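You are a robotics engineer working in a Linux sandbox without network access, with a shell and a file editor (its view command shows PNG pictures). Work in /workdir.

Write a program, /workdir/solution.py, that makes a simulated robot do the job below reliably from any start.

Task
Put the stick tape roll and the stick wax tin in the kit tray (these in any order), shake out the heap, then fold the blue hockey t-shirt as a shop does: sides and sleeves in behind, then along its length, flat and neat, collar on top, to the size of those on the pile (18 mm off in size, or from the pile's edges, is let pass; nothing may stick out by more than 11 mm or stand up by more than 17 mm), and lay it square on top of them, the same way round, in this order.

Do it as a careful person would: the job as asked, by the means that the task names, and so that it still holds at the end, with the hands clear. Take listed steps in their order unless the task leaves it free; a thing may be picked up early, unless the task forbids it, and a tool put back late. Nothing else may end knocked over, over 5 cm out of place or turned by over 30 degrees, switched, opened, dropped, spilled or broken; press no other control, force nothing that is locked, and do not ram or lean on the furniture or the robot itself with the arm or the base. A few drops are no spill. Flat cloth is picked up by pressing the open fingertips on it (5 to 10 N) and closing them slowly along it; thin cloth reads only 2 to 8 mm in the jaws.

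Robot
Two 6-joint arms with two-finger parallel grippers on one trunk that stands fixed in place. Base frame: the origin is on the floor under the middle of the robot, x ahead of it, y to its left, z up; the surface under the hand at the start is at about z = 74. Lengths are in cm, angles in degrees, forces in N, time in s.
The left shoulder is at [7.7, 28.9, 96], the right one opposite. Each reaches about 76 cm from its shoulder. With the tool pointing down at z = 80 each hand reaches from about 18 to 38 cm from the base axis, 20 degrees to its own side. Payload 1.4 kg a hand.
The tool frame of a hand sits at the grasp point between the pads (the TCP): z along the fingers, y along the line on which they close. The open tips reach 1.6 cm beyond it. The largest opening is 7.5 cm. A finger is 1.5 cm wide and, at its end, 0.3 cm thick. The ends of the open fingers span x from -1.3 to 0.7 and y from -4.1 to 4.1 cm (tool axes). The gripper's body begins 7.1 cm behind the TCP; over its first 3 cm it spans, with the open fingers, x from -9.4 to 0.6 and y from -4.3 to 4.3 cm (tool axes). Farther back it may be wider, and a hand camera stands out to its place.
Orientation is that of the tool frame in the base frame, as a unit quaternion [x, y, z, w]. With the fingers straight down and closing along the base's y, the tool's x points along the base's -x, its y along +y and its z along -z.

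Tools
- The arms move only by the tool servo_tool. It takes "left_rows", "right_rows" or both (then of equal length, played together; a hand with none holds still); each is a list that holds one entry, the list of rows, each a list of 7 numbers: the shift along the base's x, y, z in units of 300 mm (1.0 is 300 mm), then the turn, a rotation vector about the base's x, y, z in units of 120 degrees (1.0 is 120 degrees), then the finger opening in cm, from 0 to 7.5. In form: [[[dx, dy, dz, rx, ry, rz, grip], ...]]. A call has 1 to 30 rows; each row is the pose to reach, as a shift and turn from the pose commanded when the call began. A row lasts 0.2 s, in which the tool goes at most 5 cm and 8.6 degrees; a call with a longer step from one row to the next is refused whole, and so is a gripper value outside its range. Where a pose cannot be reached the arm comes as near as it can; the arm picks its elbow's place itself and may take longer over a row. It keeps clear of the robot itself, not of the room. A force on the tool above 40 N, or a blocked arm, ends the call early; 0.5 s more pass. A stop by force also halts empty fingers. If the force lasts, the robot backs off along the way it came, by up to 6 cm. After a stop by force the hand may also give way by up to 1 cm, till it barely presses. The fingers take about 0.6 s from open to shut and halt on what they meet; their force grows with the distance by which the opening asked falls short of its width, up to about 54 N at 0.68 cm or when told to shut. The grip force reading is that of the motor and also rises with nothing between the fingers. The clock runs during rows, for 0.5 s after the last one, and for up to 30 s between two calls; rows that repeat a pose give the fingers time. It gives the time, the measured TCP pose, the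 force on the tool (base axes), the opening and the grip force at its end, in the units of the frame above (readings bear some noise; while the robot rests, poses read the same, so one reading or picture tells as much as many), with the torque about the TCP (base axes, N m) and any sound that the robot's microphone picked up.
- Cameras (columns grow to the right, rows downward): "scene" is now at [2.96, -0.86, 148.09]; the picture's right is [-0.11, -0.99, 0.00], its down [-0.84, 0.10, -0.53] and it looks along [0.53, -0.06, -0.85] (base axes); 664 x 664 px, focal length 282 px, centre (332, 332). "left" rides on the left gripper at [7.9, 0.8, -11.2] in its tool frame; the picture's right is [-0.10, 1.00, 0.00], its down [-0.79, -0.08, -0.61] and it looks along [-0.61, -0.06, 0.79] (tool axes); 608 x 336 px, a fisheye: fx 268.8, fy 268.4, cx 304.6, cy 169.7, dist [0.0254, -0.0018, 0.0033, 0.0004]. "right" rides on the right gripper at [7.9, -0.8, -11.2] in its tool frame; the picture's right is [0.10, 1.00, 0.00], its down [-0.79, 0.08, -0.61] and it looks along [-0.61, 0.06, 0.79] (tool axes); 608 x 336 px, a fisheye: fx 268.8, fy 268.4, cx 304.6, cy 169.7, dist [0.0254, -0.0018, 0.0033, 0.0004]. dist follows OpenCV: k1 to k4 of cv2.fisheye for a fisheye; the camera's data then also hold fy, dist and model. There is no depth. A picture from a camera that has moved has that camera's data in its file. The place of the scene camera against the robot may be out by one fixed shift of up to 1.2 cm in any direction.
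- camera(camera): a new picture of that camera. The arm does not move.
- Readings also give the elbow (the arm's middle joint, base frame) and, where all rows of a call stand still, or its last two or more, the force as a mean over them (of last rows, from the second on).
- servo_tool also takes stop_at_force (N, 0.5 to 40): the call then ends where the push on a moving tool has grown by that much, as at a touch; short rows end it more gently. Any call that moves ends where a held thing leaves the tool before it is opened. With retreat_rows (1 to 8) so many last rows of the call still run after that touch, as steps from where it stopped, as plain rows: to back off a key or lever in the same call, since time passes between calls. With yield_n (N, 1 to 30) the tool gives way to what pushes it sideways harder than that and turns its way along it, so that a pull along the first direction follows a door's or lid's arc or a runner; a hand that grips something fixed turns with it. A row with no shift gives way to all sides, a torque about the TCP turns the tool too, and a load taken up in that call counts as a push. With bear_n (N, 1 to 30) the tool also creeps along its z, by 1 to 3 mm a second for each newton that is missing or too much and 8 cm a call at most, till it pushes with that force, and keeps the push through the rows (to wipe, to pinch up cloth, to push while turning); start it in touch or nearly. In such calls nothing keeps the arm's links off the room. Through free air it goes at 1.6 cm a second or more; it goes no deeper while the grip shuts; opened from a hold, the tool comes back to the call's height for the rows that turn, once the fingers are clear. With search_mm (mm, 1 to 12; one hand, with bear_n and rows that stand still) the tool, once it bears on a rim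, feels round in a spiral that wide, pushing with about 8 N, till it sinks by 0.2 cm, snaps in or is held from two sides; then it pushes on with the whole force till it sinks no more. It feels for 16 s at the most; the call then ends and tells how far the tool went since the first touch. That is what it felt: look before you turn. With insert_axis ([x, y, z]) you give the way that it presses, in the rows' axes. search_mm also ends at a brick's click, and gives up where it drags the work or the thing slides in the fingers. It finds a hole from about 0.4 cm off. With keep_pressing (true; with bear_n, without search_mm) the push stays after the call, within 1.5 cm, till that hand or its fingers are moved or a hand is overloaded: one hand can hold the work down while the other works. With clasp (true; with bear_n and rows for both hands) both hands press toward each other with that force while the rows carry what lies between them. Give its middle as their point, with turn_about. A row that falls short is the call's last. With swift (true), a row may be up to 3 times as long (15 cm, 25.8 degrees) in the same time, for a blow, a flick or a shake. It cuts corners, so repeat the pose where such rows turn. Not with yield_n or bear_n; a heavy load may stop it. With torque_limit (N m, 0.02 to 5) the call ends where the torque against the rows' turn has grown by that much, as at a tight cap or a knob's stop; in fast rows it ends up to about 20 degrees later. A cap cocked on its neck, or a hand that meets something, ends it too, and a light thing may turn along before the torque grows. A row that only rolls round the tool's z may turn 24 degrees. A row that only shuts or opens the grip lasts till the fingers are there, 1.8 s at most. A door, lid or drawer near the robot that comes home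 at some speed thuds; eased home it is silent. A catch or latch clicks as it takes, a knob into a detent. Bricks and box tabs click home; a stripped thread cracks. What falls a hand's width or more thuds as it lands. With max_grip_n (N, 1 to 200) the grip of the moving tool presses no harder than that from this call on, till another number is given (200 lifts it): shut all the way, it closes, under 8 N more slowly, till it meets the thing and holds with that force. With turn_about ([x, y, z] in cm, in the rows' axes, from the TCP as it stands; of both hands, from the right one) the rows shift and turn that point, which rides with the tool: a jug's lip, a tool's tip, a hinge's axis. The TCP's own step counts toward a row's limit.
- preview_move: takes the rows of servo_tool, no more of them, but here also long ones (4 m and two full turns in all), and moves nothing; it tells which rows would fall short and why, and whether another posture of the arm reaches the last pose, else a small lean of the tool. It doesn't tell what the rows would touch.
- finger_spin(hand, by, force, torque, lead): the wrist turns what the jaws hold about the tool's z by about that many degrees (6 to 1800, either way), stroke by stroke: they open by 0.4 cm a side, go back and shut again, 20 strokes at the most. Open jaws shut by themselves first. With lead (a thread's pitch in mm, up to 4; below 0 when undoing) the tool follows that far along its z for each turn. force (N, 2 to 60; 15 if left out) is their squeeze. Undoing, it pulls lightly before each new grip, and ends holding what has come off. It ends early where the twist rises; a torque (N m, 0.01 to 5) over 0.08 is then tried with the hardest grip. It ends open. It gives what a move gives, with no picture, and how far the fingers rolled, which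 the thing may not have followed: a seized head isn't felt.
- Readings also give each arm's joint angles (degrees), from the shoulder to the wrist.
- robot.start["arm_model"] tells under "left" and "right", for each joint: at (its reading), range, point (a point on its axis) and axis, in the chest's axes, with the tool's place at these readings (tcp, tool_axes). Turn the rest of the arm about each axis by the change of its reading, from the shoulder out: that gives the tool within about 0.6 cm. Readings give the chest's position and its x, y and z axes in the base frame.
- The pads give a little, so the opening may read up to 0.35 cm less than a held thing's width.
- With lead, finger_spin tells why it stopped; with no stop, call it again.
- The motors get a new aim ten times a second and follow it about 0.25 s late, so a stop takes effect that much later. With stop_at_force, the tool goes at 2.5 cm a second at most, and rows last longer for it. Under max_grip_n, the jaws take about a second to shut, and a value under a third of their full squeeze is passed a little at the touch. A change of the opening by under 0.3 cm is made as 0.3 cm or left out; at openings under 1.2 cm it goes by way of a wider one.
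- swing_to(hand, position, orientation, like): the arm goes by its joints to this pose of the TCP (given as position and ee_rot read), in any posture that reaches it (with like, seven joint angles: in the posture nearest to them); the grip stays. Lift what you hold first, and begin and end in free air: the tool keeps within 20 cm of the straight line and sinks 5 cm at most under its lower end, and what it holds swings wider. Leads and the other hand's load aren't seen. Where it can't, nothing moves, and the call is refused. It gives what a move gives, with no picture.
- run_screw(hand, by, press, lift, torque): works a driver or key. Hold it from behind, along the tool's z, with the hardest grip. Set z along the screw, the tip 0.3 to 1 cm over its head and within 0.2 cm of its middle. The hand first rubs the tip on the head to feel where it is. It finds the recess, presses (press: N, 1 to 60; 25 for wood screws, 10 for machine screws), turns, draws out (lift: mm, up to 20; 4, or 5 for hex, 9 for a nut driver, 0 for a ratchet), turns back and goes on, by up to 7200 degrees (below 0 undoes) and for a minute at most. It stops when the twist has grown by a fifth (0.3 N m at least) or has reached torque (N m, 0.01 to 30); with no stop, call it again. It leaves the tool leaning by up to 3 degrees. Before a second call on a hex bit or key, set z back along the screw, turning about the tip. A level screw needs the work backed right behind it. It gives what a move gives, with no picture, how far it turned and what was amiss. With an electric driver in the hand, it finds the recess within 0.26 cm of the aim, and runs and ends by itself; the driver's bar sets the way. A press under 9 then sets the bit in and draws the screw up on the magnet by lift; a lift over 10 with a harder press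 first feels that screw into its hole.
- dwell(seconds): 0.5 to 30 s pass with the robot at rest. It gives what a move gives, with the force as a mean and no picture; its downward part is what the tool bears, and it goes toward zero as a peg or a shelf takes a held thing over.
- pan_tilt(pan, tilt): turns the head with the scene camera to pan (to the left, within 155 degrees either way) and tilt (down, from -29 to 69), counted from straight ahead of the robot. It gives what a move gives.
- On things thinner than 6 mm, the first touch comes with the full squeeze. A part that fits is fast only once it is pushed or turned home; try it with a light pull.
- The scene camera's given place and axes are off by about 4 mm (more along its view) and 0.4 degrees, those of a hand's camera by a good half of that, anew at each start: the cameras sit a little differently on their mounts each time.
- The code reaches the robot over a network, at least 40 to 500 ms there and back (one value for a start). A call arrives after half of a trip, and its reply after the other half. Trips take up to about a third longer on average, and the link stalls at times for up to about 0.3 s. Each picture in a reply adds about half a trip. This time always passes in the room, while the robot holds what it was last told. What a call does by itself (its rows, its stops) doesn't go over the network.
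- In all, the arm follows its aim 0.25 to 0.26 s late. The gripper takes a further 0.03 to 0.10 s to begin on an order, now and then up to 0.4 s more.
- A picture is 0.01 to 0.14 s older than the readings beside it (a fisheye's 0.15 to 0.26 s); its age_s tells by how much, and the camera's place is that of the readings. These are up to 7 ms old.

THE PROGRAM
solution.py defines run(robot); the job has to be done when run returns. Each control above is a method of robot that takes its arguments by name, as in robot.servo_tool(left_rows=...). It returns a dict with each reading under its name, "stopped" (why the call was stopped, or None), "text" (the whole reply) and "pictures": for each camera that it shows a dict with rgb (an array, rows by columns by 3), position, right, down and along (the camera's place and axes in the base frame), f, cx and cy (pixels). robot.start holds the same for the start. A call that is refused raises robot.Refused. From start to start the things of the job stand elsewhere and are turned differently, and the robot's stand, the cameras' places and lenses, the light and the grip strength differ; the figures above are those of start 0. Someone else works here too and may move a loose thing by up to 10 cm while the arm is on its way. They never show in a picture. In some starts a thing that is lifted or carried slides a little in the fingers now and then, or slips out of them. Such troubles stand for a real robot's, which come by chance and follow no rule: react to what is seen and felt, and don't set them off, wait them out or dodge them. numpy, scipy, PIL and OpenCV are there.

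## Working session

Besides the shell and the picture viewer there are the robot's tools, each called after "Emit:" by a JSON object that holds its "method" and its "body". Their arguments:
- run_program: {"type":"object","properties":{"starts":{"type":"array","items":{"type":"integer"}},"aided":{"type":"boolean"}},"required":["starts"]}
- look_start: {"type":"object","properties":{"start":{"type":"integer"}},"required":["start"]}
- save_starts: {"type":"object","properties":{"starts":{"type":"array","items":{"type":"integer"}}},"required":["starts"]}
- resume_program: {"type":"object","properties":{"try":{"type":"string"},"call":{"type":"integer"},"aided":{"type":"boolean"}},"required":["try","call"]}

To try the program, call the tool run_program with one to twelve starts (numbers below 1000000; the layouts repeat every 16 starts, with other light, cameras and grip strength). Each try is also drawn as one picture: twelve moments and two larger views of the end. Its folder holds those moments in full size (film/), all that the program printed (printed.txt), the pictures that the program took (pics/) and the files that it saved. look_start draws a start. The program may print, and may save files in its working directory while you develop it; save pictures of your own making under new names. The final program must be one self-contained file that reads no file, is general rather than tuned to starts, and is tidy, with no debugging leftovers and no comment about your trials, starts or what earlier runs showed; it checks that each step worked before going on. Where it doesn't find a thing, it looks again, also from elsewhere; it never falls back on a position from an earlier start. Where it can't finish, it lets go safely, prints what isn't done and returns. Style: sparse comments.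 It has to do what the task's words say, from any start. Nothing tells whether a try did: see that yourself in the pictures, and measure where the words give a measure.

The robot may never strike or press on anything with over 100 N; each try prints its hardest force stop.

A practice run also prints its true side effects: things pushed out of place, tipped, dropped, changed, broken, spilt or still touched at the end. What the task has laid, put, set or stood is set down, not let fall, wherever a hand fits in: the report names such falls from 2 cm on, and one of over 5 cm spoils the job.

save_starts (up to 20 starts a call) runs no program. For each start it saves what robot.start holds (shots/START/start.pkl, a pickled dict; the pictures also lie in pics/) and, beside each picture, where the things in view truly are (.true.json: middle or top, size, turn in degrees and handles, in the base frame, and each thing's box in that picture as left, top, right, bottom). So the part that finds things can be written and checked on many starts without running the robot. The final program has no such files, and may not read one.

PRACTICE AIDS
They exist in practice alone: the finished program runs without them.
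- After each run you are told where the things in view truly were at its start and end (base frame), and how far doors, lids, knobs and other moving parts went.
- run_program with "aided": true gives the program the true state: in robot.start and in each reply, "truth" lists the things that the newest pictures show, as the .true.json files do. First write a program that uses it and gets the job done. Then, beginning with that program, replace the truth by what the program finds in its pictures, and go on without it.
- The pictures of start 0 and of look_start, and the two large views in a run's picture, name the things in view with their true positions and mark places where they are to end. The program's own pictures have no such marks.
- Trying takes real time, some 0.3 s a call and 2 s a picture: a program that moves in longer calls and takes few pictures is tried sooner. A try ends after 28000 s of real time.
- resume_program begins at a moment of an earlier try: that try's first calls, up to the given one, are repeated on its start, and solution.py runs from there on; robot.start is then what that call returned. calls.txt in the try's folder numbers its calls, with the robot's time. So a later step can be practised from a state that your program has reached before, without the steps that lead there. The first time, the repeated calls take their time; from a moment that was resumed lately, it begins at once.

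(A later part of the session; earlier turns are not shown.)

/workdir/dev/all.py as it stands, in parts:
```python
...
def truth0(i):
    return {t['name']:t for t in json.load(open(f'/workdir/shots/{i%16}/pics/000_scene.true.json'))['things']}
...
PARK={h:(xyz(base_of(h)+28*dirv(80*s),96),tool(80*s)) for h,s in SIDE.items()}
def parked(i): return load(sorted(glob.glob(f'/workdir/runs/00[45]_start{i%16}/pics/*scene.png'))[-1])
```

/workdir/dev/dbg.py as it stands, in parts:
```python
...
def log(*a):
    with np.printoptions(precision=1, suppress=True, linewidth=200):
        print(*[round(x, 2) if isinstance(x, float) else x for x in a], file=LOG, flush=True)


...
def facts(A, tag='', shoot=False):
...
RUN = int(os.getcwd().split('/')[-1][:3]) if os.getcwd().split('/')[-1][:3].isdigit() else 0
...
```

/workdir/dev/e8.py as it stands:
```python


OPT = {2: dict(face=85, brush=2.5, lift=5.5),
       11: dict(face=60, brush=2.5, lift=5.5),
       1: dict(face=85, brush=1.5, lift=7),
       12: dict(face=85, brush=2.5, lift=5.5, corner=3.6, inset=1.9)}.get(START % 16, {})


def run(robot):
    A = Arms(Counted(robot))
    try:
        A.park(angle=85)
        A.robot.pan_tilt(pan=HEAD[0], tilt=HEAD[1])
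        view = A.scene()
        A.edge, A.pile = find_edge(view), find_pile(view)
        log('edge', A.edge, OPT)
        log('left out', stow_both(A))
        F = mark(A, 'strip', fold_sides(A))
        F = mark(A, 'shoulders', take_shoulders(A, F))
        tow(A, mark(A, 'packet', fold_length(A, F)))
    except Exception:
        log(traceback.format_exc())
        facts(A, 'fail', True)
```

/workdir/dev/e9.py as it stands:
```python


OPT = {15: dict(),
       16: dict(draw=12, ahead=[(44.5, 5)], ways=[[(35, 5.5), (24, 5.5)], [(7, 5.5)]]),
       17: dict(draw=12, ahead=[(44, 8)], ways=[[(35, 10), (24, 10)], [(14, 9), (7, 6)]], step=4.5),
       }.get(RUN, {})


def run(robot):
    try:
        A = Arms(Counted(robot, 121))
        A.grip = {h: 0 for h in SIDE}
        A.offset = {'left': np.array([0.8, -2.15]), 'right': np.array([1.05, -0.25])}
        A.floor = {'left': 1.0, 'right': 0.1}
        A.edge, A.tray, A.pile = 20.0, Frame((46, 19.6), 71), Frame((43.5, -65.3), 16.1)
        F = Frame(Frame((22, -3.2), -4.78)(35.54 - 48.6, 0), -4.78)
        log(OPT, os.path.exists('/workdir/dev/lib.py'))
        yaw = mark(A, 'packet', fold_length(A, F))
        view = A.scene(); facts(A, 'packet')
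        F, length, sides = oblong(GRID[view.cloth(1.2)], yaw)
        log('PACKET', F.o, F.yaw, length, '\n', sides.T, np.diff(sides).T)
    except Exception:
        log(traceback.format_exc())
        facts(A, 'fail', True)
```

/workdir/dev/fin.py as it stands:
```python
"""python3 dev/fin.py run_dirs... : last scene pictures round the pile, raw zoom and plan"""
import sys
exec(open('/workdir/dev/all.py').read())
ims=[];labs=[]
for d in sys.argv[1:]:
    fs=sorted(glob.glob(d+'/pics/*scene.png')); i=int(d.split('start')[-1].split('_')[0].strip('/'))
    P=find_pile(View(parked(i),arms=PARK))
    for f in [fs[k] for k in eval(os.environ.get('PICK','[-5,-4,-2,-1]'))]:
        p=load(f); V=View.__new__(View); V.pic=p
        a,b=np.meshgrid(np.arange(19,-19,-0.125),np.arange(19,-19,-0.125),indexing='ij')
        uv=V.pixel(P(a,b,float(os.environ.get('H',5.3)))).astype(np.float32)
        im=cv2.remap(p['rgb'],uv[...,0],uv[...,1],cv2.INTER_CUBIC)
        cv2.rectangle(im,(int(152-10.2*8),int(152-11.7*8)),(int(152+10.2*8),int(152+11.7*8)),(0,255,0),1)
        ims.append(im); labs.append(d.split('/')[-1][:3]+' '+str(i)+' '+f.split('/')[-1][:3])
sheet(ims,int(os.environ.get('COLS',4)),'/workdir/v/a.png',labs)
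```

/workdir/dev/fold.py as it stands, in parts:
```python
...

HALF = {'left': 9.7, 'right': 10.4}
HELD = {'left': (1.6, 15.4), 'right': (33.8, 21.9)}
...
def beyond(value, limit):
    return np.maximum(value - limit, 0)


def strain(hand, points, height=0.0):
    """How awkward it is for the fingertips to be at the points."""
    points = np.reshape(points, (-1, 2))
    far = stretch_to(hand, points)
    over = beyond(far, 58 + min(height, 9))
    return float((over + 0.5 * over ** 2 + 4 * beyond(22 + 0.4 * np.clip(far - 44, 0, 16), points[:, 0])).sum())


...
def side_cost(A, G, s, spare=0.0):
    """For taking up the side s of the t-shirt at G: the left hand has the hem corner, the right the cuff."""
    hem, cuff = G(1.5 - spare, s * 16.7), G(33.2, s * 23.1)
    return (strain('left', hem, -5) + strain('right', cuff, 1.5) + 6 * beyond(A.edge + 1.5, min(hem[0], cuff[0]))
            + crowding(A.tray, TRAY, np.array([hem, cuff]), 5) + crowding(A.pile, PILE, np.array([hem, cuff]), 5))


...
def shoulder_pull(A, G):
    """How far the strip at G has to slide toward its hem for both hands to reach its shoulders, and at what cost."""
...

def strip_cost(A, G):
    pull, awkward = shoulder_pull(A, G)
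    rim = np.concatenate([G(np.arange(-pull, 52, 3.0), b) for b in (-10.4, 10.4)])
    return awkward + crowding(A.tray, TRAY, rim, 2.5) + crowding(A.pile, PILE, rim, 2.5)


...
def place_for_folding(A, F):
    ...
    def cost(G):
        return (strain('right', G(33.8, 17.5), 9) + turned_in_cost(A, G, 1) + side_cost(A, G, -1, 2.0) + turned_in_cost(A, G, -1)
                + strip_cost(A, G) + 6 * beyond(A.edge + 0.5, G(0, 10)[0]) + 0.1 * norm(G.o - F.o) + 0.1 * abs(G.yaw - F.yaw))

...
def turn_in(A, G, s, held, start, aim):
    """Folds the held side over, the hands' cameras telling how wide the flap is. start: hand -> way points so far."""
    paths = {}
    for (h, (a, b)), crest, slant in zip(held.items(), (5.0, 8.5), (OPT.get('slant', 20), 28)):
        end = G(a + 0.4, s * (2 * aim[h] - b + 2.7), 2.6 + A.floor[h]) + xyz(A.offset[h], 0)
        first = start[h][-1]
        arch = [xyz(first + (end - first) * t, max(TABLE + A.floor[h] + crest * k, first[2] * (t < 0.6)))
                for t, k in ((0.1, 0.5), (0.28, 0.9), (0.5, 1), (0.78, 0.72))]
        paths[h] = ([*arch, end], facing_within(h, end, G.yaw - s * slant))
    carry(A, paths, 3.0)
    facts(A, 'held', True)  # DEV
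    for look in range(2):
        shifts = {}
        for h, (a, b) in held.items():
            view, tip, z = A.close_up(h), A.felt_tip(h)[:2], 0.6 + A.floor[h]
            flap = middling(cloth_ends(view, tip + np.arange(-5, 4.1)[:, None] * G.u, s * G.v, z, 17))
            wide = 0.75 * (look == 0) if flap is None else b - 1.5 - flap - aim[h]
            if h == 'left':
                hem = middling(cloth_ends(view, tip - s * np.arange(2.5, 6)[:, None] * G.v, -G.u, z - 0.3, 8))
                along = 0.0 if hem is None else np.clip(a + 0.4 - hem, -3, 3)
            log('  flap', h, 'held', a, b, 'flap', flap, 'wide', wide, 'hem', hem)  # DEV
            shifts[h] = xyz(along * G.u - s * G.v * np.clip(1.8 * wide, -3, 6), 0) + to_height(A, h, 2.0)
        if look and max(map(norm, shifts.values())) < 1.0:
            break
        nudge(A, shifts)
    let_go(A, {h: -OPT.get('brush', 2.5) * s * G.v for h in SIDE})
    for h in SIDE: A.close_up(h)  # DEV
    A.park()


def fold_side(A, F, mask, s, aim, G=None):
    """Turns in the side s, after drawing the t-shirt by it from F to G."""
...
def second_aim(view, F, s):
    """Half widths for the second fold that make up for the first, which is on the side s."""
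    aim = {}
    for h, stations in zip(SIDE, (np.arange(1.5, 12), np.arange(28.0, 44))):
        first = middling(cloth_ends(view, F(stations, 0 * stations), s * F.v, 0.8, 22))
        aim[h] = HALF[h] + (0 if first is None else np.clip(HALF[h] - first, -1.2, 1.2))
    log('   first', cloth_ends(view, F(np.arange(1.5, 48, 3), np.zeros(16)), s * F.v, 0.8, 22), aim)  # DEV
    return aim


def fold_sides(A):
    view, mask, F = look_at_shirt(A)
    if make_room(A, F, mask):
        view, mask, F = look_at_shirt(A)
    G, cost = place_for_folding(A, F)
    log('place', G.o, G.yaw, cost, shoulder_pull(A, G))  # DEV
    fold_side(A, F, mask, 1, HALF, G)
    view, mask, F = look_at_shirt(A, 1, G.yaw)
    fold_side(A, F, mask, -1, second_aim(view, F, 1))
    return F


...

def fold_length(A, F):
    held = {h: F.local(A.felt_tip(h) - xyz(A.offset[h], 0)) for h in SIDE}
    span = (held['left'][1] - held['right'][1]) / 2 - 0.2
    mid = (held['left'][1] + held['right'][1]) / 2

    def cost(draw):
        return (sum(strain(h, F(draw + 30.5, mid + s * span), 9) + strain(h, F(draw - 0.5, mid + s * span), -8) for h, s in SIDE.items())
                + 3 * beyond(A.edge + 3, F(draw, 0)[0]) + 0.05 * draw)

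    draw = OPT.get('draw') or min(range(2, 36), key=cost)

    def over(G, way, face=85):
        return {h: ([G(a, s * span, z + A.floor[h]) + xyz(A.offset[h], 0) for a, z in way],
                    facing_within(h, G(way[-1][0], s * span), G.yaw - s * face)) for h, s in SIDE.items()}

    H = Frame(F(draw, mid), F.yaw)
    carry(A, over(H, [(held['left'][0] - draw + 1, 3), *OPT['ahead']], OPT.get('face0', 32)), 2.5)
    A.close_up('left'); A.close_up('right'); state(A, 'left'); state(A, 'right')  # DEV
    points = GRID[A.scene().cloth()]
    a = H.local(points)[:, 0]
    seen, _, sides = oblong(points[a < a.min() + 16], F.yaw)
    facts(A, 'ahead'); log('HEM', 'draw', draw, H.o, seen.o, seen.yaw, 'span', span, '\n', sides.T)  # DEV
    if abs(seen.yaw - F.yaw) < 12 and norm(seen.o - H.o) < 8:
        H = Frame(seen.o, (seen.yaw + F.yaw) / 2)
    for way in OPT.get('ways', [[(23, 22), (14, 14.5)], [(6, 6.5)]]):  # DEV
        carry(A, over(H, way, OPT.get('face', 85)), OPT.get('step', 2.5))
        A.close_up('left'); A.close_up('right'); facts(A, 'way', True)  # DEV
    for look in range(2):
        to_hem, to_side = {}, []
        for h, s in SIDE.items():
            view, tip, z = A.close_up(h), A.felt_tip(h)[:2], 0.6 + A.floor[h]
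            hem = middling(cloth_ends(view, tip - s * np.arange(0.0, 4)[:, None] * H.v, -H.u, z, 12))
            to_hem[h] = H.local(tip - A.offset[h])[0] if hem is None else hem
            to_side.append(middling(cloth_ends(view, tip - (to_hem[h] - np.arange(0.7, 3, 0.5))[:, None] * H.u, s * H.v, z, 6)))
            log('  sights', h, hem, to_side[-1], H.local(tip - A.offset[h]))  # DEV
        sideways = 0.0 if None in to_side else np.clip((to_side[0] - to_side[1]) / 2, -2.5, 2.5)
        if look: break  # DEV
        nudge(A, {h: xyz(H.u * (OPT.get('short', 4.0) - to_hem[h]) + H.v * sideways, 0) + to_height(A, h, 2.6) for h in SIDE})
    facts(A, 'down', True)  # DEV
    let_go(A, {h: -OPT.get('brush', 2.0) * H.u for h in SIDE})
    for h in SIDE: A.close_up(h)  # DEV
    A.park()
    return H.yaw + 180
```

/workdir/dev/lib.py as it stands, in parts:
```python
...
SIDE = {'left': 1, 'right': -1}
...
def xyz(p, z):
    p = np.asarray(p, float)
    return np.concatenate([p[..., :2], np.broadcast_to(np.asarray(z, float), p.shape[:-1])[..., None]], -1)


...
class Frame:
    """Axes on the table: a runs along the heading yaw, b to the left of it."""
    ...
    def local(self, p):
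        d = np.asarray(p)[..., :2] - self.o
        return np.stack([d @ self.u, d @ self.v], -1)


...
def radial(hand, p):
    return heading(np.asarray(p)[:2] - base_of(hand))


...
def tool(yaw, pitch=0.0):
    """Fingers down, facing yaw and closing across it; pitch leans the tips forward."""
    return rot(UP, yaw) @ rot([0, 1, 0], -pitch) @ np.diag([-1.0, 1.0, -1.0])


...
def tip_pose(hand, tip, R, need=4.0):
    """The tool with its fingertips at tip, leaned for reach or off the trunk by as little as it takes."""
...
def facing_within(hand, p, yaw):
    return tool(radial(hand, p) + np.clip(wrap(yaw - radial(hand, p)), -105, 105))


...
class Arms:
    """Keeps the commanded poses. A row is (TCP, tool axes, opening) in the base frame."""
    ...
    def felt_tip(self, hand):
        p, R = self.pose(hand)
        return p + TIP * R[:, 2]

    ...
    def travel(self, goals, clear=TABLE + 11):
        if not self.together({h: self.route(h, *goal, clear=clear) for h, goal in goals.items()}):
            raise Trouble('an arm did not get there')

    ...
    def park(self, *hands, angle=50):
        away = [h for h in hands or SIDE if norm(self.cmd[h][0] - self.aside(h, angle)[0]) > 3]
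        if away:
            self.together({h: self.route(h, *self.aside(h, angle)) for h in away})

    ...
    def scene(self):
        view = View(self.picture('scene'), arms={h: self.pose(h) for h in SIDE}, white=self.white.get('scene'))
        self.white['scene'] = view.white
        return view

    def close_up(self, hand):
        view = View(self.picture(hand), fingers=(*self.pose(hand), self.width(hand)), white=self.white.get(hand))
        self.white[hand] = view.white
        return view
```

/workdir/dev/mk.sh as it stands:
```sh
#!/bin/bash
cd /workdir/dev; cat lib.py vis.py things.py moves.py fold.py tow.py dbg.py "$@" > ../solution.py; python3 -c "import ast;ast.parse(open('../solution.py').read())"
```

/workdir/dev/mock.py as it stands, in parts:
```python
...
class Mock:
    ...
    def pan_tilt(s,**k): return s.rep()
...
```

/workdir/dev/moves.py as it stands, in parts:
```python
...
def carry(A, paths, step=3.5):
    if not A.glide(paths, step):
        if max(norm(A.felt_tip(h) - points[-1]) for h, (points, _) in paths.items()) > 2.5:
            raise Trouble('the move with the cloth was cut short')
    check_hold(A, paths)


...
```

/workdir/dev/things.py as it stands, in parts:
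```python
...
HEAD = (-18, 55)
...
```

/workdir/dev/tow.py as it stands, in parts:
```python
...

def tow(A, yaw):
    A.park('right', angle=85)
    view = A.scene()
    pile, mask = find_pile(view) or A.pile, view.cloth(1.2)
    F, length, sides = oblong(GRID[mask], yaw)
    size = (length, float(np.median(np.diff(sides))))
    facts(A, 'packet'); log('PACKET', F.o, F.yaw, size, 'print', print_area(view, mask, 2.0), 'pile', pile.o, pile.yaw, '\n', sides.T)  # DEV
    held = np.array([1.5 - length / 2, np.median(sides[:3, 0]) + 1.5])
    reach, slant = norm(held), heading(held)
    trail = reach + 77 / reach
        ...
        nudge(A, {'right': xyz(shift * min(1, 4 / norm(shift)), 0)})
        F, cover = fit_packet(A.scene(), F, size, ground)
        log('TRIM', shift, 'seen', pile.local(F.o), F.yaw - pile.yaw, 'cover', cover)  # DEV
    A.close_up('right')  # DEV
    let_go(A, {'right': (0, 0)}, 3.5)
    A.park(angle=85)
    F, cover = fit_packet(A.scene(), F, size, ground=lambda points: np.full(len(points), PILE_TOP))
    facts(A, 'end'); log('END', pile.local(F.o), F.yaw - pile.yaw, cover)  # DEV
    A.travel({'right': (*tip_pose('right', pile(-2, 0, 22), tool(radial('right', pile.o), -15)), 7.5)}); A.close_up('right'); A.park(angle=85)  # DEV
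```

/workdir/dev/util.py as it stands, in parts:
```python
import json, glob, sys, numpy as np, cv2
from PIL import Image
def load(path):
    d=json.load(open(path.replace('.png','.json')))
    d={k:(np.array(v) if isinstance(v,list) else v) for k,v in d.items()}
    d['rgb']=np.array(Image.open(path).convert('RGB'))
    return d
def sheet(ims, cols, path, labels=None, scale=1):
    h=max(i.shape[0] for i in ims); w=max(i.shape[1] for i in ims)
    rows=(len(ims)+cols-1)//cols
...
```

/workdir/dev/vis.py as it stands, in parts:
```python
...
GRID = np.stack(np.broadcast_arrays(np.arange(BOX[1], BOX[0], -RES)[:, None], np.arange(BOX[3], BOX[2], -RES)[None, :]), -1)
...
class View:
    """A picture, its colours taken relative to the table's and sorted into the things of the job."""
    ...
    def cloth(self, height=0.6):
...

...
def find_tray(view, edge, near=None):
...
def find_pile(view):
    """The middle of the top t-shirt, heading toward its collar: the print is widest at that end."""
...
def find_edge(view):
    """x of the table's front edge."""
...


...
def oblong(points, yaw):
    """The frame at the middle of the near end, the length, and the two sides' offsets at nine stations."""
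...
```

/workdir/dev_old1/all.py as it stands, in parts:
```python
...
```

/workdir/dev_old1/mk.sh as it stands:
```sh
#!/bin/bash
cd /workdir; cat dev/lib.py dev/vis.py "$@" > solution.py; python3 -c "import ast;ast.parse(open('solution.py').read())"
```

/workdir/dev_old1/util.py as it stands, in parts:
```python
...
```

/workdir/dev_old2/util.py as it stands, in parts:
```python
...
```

View /workdir/v/b.png

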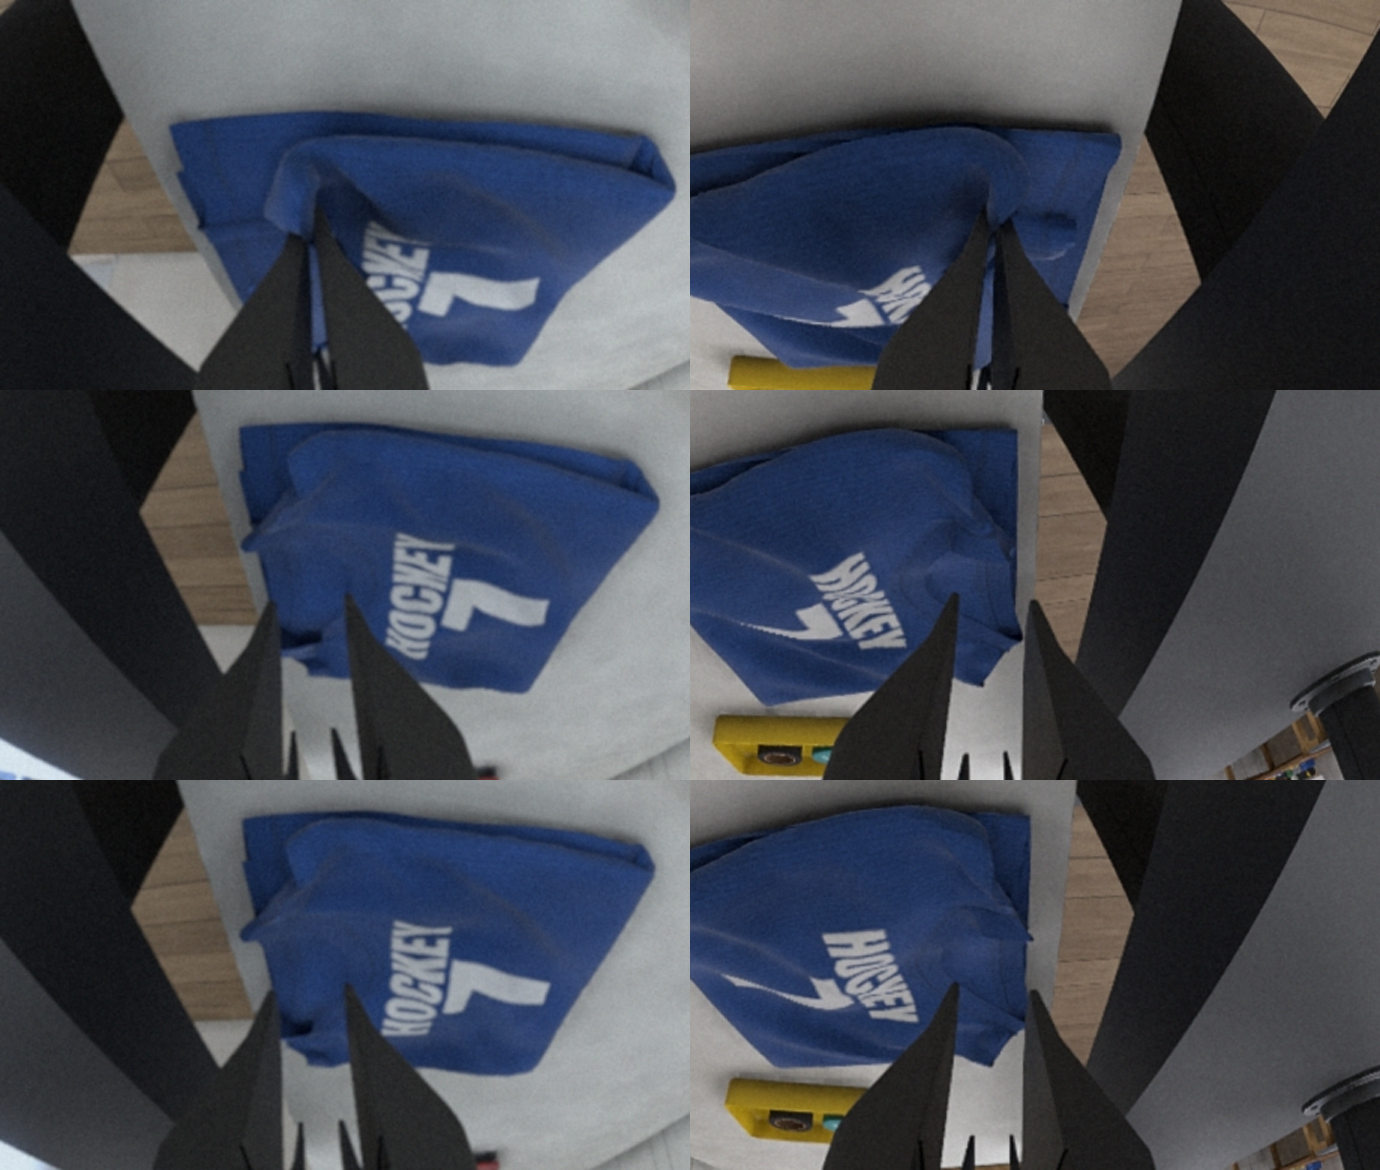

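```bash
cd /workdir; python3 - <<'E'
f='dev/fold.py'; s=open(f).read()
a=s.index("def fold_length(A, F):"); b=s.index("    for look in range(2):\n        to_hem")
s=s[:a]+'''def fold_length(A, F):
    """Draws the strip back onto the table and rolls its upper half over the lower, low enough to keep the sleeves in."""
    held = {h: F.local(A.felt_tip(h) - xyz(A.offset[h], 0)) for h in SIDE}
    span = (held['left'][1] - held['right'][1]) / 2 - 0.2
    mid = (held['left'][1] + held['right'][1]) / 2

    def over(G, way, face=85):
        return {h: ([G(a, s * span, z + A.floor[h]) + xyz(A.offset[h], 0) for a, z in way],
                    facing_within(h, G(way[-1][0], s * span), G.yaw - s * face)) for h, s in SIDE.items()}

    draw = max(rolling_place(A, Frame(F(0, mid), F.yaw))[0], 1)
    H = Frame(F(draw, mid), F.yaw)
    carry(A, over(H, [(held['left'][0] - draw + 1, 3), (44, 8)], 32), 2.5)
    points = GRID[A.scene().cloth()]
    a = H.local(points)[:, 0]
    seen, _, sides = oblong(points[(a > 4) & (a < 22)], F.yaw)
    facts(A, 'ahead'); log('HEM', 'draw', draw, H.o, seen.o, seen.yaw, 'span', span, '\\n', sides.T)  # DEV
    if abs(seen.yaw - F.yaw) < 14 and abs(H.local(seen.o)[1]) < 6:
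        H = Frame(seen(-4, 0), seen.yaw)
    carry(A, over(H, [(35, 7.5), (24, 7.5)]), 3.5)
    carry(A, over(H, [(14, 7), (7, 5.5)]), 3.5)
'''+s[b:]
s=s.replace("""def strip_cost(A, G):
    pull, awkward = shoulder_pull(A, G)
""",'''def rolling_place(A, G):
    """How far along its length the strip at G has to move for the last fold, and at what cost."""
    def cost(ahead):
        return (sum(strain(h, G(ahead + 44, s * 8.3), 12) + strain(h, G(ahead + 3, s * 8.3), -8) for h, s in SIDE.items())
                + 0.6 * (beyond(A.edge + 0.5, G(ahead, np.array([-10, 10]))[:, 0]) ** 1.5).sum() + 0.03 * ahead)

    ahead = min(range(-20, 36), key=cost)
    return ahead, cost(ahead)


def strip_cost(A, G):
    pull, awkward = shoulder_pull(A, G)
    awkward += rolling_place(A, G)[1]
''')
s=s.replace("over = beyond(far, 58 + min(height, 9))","over = beyond(far, 58 + height)")
s=s.replace("OPT.get('short', 4.0)","OPT.get('short', 3.2)").replace("-OPT.get('brush', 2.0) * H.u","-OPT.get('brush', 2.5) * H.u")
s=s.replace("HALF = {'left': 9.7, 'right': 10.4}","HALF = {'left': 9.7, 'right': 10.1}")
s=s.replace("fold_side(A, F, mask, 1, HALF, G)","fold_side(A, F, mask, 1, {'left': HALF['left'] - 1.0, 'right': HALF['right'] - 0.3}, G)")
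s=s.replace("aim[h] = HALF[h] + (0 if first is None else np.clip(HALF[h] - first, -1.2, 1.2))","aim[h] = HALF[h] - 0.3 * (h == 'left') + (0 if first is None else np.clip(HALF[h] - first, -1.5, 1.5))")
s=s.replace("side_cost(A, G, -1, 2.0)","side_cost(A, G, -1, 1.0)")
open(f,'w').write(s)
f='dev/e9.py'; s=open(f).read()
s=s.replace("""        view = A.scene(); facts(A, 'packet')
        F, length, sides = oblong(GRID[view.cloth(1.2)], yaw)
        log('PACKET', F.o, F.yaw, length, '\\n', sides.T, np.diff(sides).T)
""","        tow(A, yaw)\n")
s=s[:s.index("OPT = {")]+"OPT = {}.get(RUN, {})\n"+s[s.index("\n\ndef run"):]
open(f,'w').write(s)
f='dev/tow.py'; s=open(f).read()
s=s.replace("""    A.travel({'right': (*tip_pose('right', pile(-2, 0, 22), tool(radial('right', pile.o), -15)), 7.5)}); A.close_up('right'); A.park(angle=85)  # DEV
""","""    A.travel({'right': (*tip_pose('right', pile(-9, 0, 26), tool(radial('right', pile.o), -10)), 7.5)}); A.close_up('right'); A.park(angle=85)  # DEV
""")
open(f,'w').write(s)
E
dev/mk.sh e8.py; (python3 dev/mock.py 1 2 3 4 7 > /tmp/m1.txt 2>&1 &) ; python3 dev/mock.py 9 11 12 15 > /tmp/m2.txt 2>&1; sleep 20; cat /tmp/m1.txt /tmp/m2.txt | cut -c1-170 | head -70; W=170 dev/lg.sh mock '!|Error|Trouble|place|FIT 1|HEM|outline left at .* yaw -[2-9]' 1 2 3 4 7 9 11 12 15;  dev/mk.sh e9.py
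```

```text
start 1 time 139 real 15
start 2 time 137 real 15
start 3 time 148 real 15
start 4 time 149 real 16
start 7 time 152 real 15
start 9 time 151 real 16
start 11 time 138 real 15
start 12 time 150 real 16
start 15 time 138 real 15
== 1 t=130.2 real=14
place [28.5 -4. ] -12.0 31.36 (20, np.float64(8.00))
FIT 1 [28.6 -5.8] -11.5 0.23
 outline left at [ 26.7 -22.4] was [0.1 0.2] now [0.3 0.7] misfit 0.07 pitch 24.0 yaw -86.5
 outline left at [51.4 -2.3] was [0.2 0.4] now [-0.1 1. ] misfit 0.08 pitch 24.0 yaw -41.29
HEM draw 18 [22.7 -6.8] [26.3 -9.6] -7.16 span 9.34 
== 2 t=129.2 real=15
place [24.2 -4. ] 4.0 9.1 (12, np.float64(1.79))
FIT 1 [22. -4.3] 2.0 0.60
 outline left at [ 27.1 -20.8] was [ 0. -0.2] now [ 0.2 -0.2] misfit 0.07 pitch 18.0 yaw -53.0
 outline left at [54.9 3.9] was [ 0.1 -0.2] now [-0.2 0. ] misfit 0.11 pitch 24.0 yaw -30.33
HEM draw 12 [20.1 -5.9] [24.3 -7.2] 2.69 span 9.0 
== 3 t=139.6 real=15
place [26.2 -4. ] -4.0 13.79 (16, np.float64(3.43))
FIT 1 [26. -6.] -3.5 0.31
 outline left at [ 27.5 -22.9] was [0.7 0.4] now [ 1.3 -1.2] misfit 0.04 pitch 24.0 yaw -58.5
 outline left at [53.2 3.6] was [ 0.8 -0.2] now [ 0.8 -0.9] misfit 0.05 pitch 24.0 yaw -35.51
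HEM draw 16 [24.1 -4.1] [28.2 -2.8] -3.77 span 9.23 
== 4 t=141.8 real=15
place [25. -3.2] 0.0 9.96 (14, np.float64(2.1))
FIT 1 [23.8 -4.1] -2.0 0.39
 outline left at [ 27.7 -21. ] was [-0.2 -0.1] now [-0.3 0.2] misfit 0.07 pitch 24.0 yaw -67.0
 outline left at [54.6 3.5] was [-0.3 -0. ] now [-0.7 0.2] misfit 0.13 pitch 24.0 yaw -30.63
HEM draw 15 [24.6 -6.2] [28.7 -6.9] 0.72 span 9.14 
== 7 t=142.2 real=15
place [25.2 -3.2] 0.0 9.65 (14, np.float64(2.1))
FIT 1 [23.9 -4. ] -1.0 0.51
 outline left at [ 27.1 -20.8] was [0. 0.] now [0. 0.2] misfit 0.05 pitch 18.0 yaw -46.0
 outline left at [56.3 3. ] was [0. 0.1] now [-0.2 0.2] misfit 0.15 pitch 24.0 yaw -33.08
HEM draw 15 [25.2 -5.7] [29.3 -7.1] -0.48 span 9.4 
== 9 t=142.4 real=16
place [24.8 -3. ] 2.0 9.6 (14, np.float64(2.1))
FIT 1 [23.5 -3.9] -0.5 0.43
 outline left at [ 27.8 -20.7] was [-0.2 0. ] now [-0.4 0.3] misfit 0.07 pitch 18.0 yaw -35.5
 outline left at [54.5 3.9] was [-0.3 0.1] now [-0.8 0.5] misfit 0.08 pitch 24.0 yaw -29.77
HEM draw 16 [25.3 -5.5] [29.5 -5.9] 2.14 span 8.56 
== 11 t=130.4 real=15
place [26. -3.2] -3.0 10.88 (16, np.float64(2.4))
FIT 1 [25.4 -4.9] -3.5 0.33
 outline left at [ 27.9 -21.8] was [0. 0.2] now [0.2 1. ] misfit 0.06 pitch 24.0 yaw -58.5
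 outline left at [54.6 0.1] was [0.2 0.6] now [-0.3 1.1] misfit 0.09 pitch 24.0 yaw -34.55
HEM draw 17 [24.5 -6.9] [28.5 -8.7] -1.09 span 8.68 
== 12 t=142.0 real=16
place [27.8 -6.2] -6.0 25.26 (20, np.float64(5.84))
FIT 1 [25.6 -7.1] -8.0 0.51
 outline left at [ 27.7 -24.2] was [0. 0.2] now [0.1 0.9] misfit 0.09 pitch 29.0 yaw -73.0
 outline left at [50.6 -1.3] was [0.1 0.4] now [0. 0.8] misfit 0.16 pitch 18.0 yaw -37.09
HEM draw 17 [22.8 -7.9] [26.9 -7.3] -8.84 span 9.22 
== 15 t=129.8 real=15
place [27. -6.5] -7.0 25.68 (20, np.float64(3.06))
FIT 1 [23.9 -7. ] -8.0 0.81
 outline left at [ 28. -24.5] was [-0.4 -0.4] now [-0.8 -0.3] misfit 0.05 pitch 29.0 yaw -73.0
 outline left at [50.3 -0.2] was [-0.6 -0.4] now [-0.7 -0.6] misfit 0.16 pitch 18.0 yaw -42.46
HEM draw 17 [21.4 -5.4] [25.3 -6.1] -10.24 span 10.25 
```

Emit:
{"method": "resume_program", "body": {"try": "014_start2", "call": 121, "aided": true}}

```text
start 2: the program ran to its end; ended at 234 s after 40 calls; force stops 0; side effects: none; picture: runs/018_start2/film.png
truly, at the start (base frame, cm): stick tape roll middle [30.1, 26.8, 75.2], turned -71.0 degrees; tray top [46.3, 19.0, 74.4], turned -109.0 degrees; stick wax tin middle [28.3, 17.9, 75.2], turned 87.0 degrees; blue hockey t-shirt middle [48.8, -18.3, 74.2], its own corners (two of the hem, then the upper outer ends) [[22.8, -36.6, 74.2], [22.8, -0.1, 74.2], [61.4, 9.1, 74.3], [61.5, -45.7, 74.3]], the middle of its top edge [71.2, -18.3, 74.2], 100% lying open; kit tray middle [46.3, 19.0, 75.7], turned -109.0 degrees
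truly, at the end (base frame, cm): stick tape roll middle [48.8, 18.9, 75.6], turned -86.0 degrees; tray top [46.3, 19.0, 74.4], turned -109.0 degrees; stick wax tin middle [42.2, 20.3, 75.6], turned 101.0 degrees; blue hockey t-shirt middle [41.6, -66.6, 79.3], its own corners (two of the hem, then the upper outer ends) [[51.9, -61.0, 79.0], [54.4, -67.6, 79.7], [43.2, -62.7, 80.6], [40.2, -67.4, 79.4]], the middle of its top edge [52.2, -63.3, 78.7], 29% lying open; folded red t-shirt middle [44.3, -66.5, 77.1], turned -72.0 degrees; folded grey t-shirt middle [44.2, -65.4, 75.0], turned -75.0 degrees
```

```bash
cd /workdir; cat runs/018*/log.txt | grep -v "^tow\|touch\|off aim"| cut -c1-200; PICK="[-7,-6,-5,-4,-3,-1]" COLS=3 python3 dev/fin.py runs/018_start2; python3 - <<'E'
import sys; sys.path.insert(0,'/workdir/dev')
from util import *
fs=sorted(glob.glob('/workdir/runs/018_start2/pics/*right.png'))[-2:]
a=np.array(Image.open('/workdir/v/a.png')); b=np.hstack([cv2.resize(load(f)['rgb'],(456,252)) for f in fs]); Image.fromarray(np.vstack([a,b])).save('/workdir/v/a.png')
E
```

```text
{} True
  PTS ahead t=182 hR(23.1,-7.9,76.4) hL(23.0,1.1,76.1) sL(60.0,-10.8,76.9) sR(60.8,-2.9,77.4) nk(67.9,-7.3,81.1) top 82.9
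HEM draw 13 [21.9 -3.2] [25.9 -3.9] -6.14 span 8.12 
 [[-10.2 -10.3 -10.1 -10.1 -10.2 -10.3 -10.3 -10.4 -10.2]
 [ 10.2  10.1  10.3  10.   10.2  10.4  10.3  10.3  10.2]]
  sights left 8.6 3.0 [8.  7.9]
  sights right 7.5 1.4 [ 7.2 -8.5]
  sights left 5.2 2.4 [2.4 8.5]
  sights right 4.95 2.6 [ 3.1 -7.3]
  PTS down t=189 hR(22.1,-6.6,76.5) hL(21.0,1.5,75.9) sL(29.4,-7.8,76.3) sR(34.1,-3.8,75.3) nk(26.9,-3.8,78.2) top 78.9
MARK packet 135
  PTS packet t=198 hR(21.7,-6.8,75.4) hL(21.0,1.3,75.8) sL(29.6,-8.0,76.5) sR(34.2,-3.8,75.3) nk(21.1,-4.2,75.3) top 78.1
PACKET [43.3 -4.1] 179.42 (np.float64(23.26095272499948), 21.504656983871243) print 62.0 pile [ 43.4 -65.3] 16.86 
 [[-10.8 -10.7 -10.5 -10.7 -10.7 -10.6 -10.6 -10.8 -10.3]
 [ 10.5  10.5  10.5  10.8  10.9  10.9  10.9  10.7  10. ]]
  outline right at [41.8  5.2] was [ 1.1 -0.2] now [1.3 1.2] misfit 0.12 pitch 12.0 yaw 41.81
closed   t=211.5 real=215 right tip [43.1  6.5 74.6] cmd [43.   6.5 74.5] F [-4.1, -3.1, 8.3] w 0.33 gf 53.1 
  PTS tow t=217 hR(56.2,-22.8,75.3) hL(63.3,-26.2,75.8) sL(51.2,-29.2,76.6) sR(52.3,-35.3,75.4) nk(58.6,-23.7,75.1) top 81.9
TOW 32 guess [16.9 27.1] 47.07 seen [18.8 28.6] 43.32 cover 0.89
  PTS tow t=220 hR(59.2,-44.5,75.3) hL(63.4,-51.2,75.7) sL(51.9,-46.8,76.8) sR(50.1,-52.0,77.8) nk(60.8,-46.6,75.0) top 84.3
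TOW 15 guess [11.2 11.1] 16.77 seen [12.6 11.5] 19.14 cover 0.79
  PTS tow t=222 hR(56.8,-54.4,75.8) hL(58.8,-61.0,76.5) sL(48.5,-54.3,80.3) sR(45.2,-59.0,79.5) nk(56.5,-56.5,76.0) top 83.7
TOW 7 guess [5.4 4.7] 3.93 seen [6.  5.5] 0.31 cover 0.8
  PTS tow t=223 hR(53.0,-59.5,79.0) hL(55.1,-66.2,79.7) sL(44.2,-60.8,80.6) sR(41.0,-65.3,79.4) nk(53.2,-61.9,78.7) top 83.0
TOW 0 guess [ 0. -0.] 0.0 seen [0.3 1.8] 2.5 cover 0.91
TRIM [-0.7 -1.3] seen [-0.8  1.1] 0.19 cover 0.92
TRIM [ 0.7 -0.6] seen [-1.   0.3] 4.75 cover 0.93
  PTS end t=230 hR(51.9,-61.0,79.0) hL(54.4,-67.6,79.7) sL(43.2,-62.7,80.6) sR(40.2,-67.4,79.4) nk(52.2,-63.3,78.7) top 81.5
END [-1.1  0.5] 4.12 0.95
```

View /workdir/v/a.png

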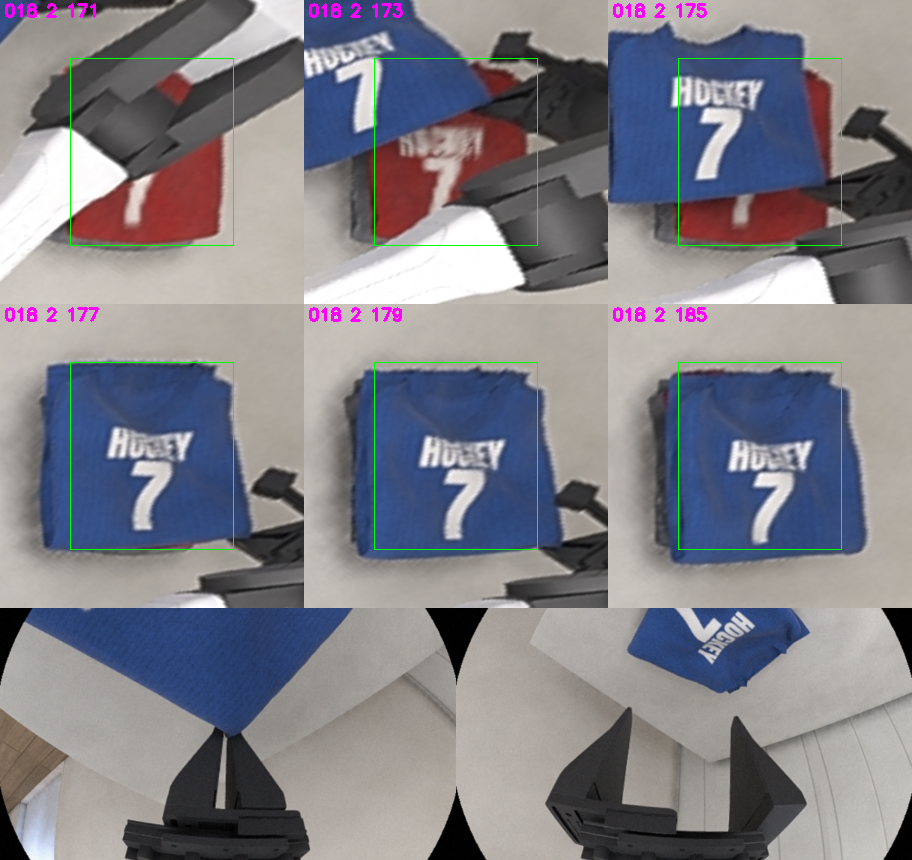

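```bash
cd /workdir; cat > /tmp/t.py <<'E'
exec(open('/workdir/dev/all.py').read())
for i in range(16):
    T=truth0(i); V=View(parked(i),arms=PARK); P=find_pile(V)
    for n,t in T.items():
        if 'red' in n:
            m=np.array(t['middle']); print(i,{k:v for k,v in t.items() if k not in('name','box')},'fit-truth local',Frame(m,P.yaw).local(P.o), round(P.yaw,1))
E
python3 /tmp/t.py; ls shots
```

```text
0
1
10
11
12
13
14
15
2
3
4
5
6
7
8
9
```

```bash
cd /workdir; cat > dev/probe2.py <<'E'


def run(robot):
    A = Arms(robot)
    A.park(angle=85)
    robot.pan_tilt(pan=HEAD[0], tilt=HEAD[1])
    view = A.scene(); P = find_pile(view); T = find_tray(view, find_edge(view))
    for t in A.truth:
        if 'red' in t['name']:
            log('RED', Frame(t['middle'], P.yaw).local(P.o), P.yaw, {k: v for k, v in t.items() if k != 'name'})
        if 'grey' in t['name']:
            log('GREY', Frame(t['middle'], P.yaw).local(P.o), {k: v for k, v in t.items() if k != 'name'})
        if t['name'] == 'kit tray':
            log('TRAY', T.o - t['middle'][:2])
OPT = {}
E
dev/mk.sh probe2.py
```

```text
(no output)
```

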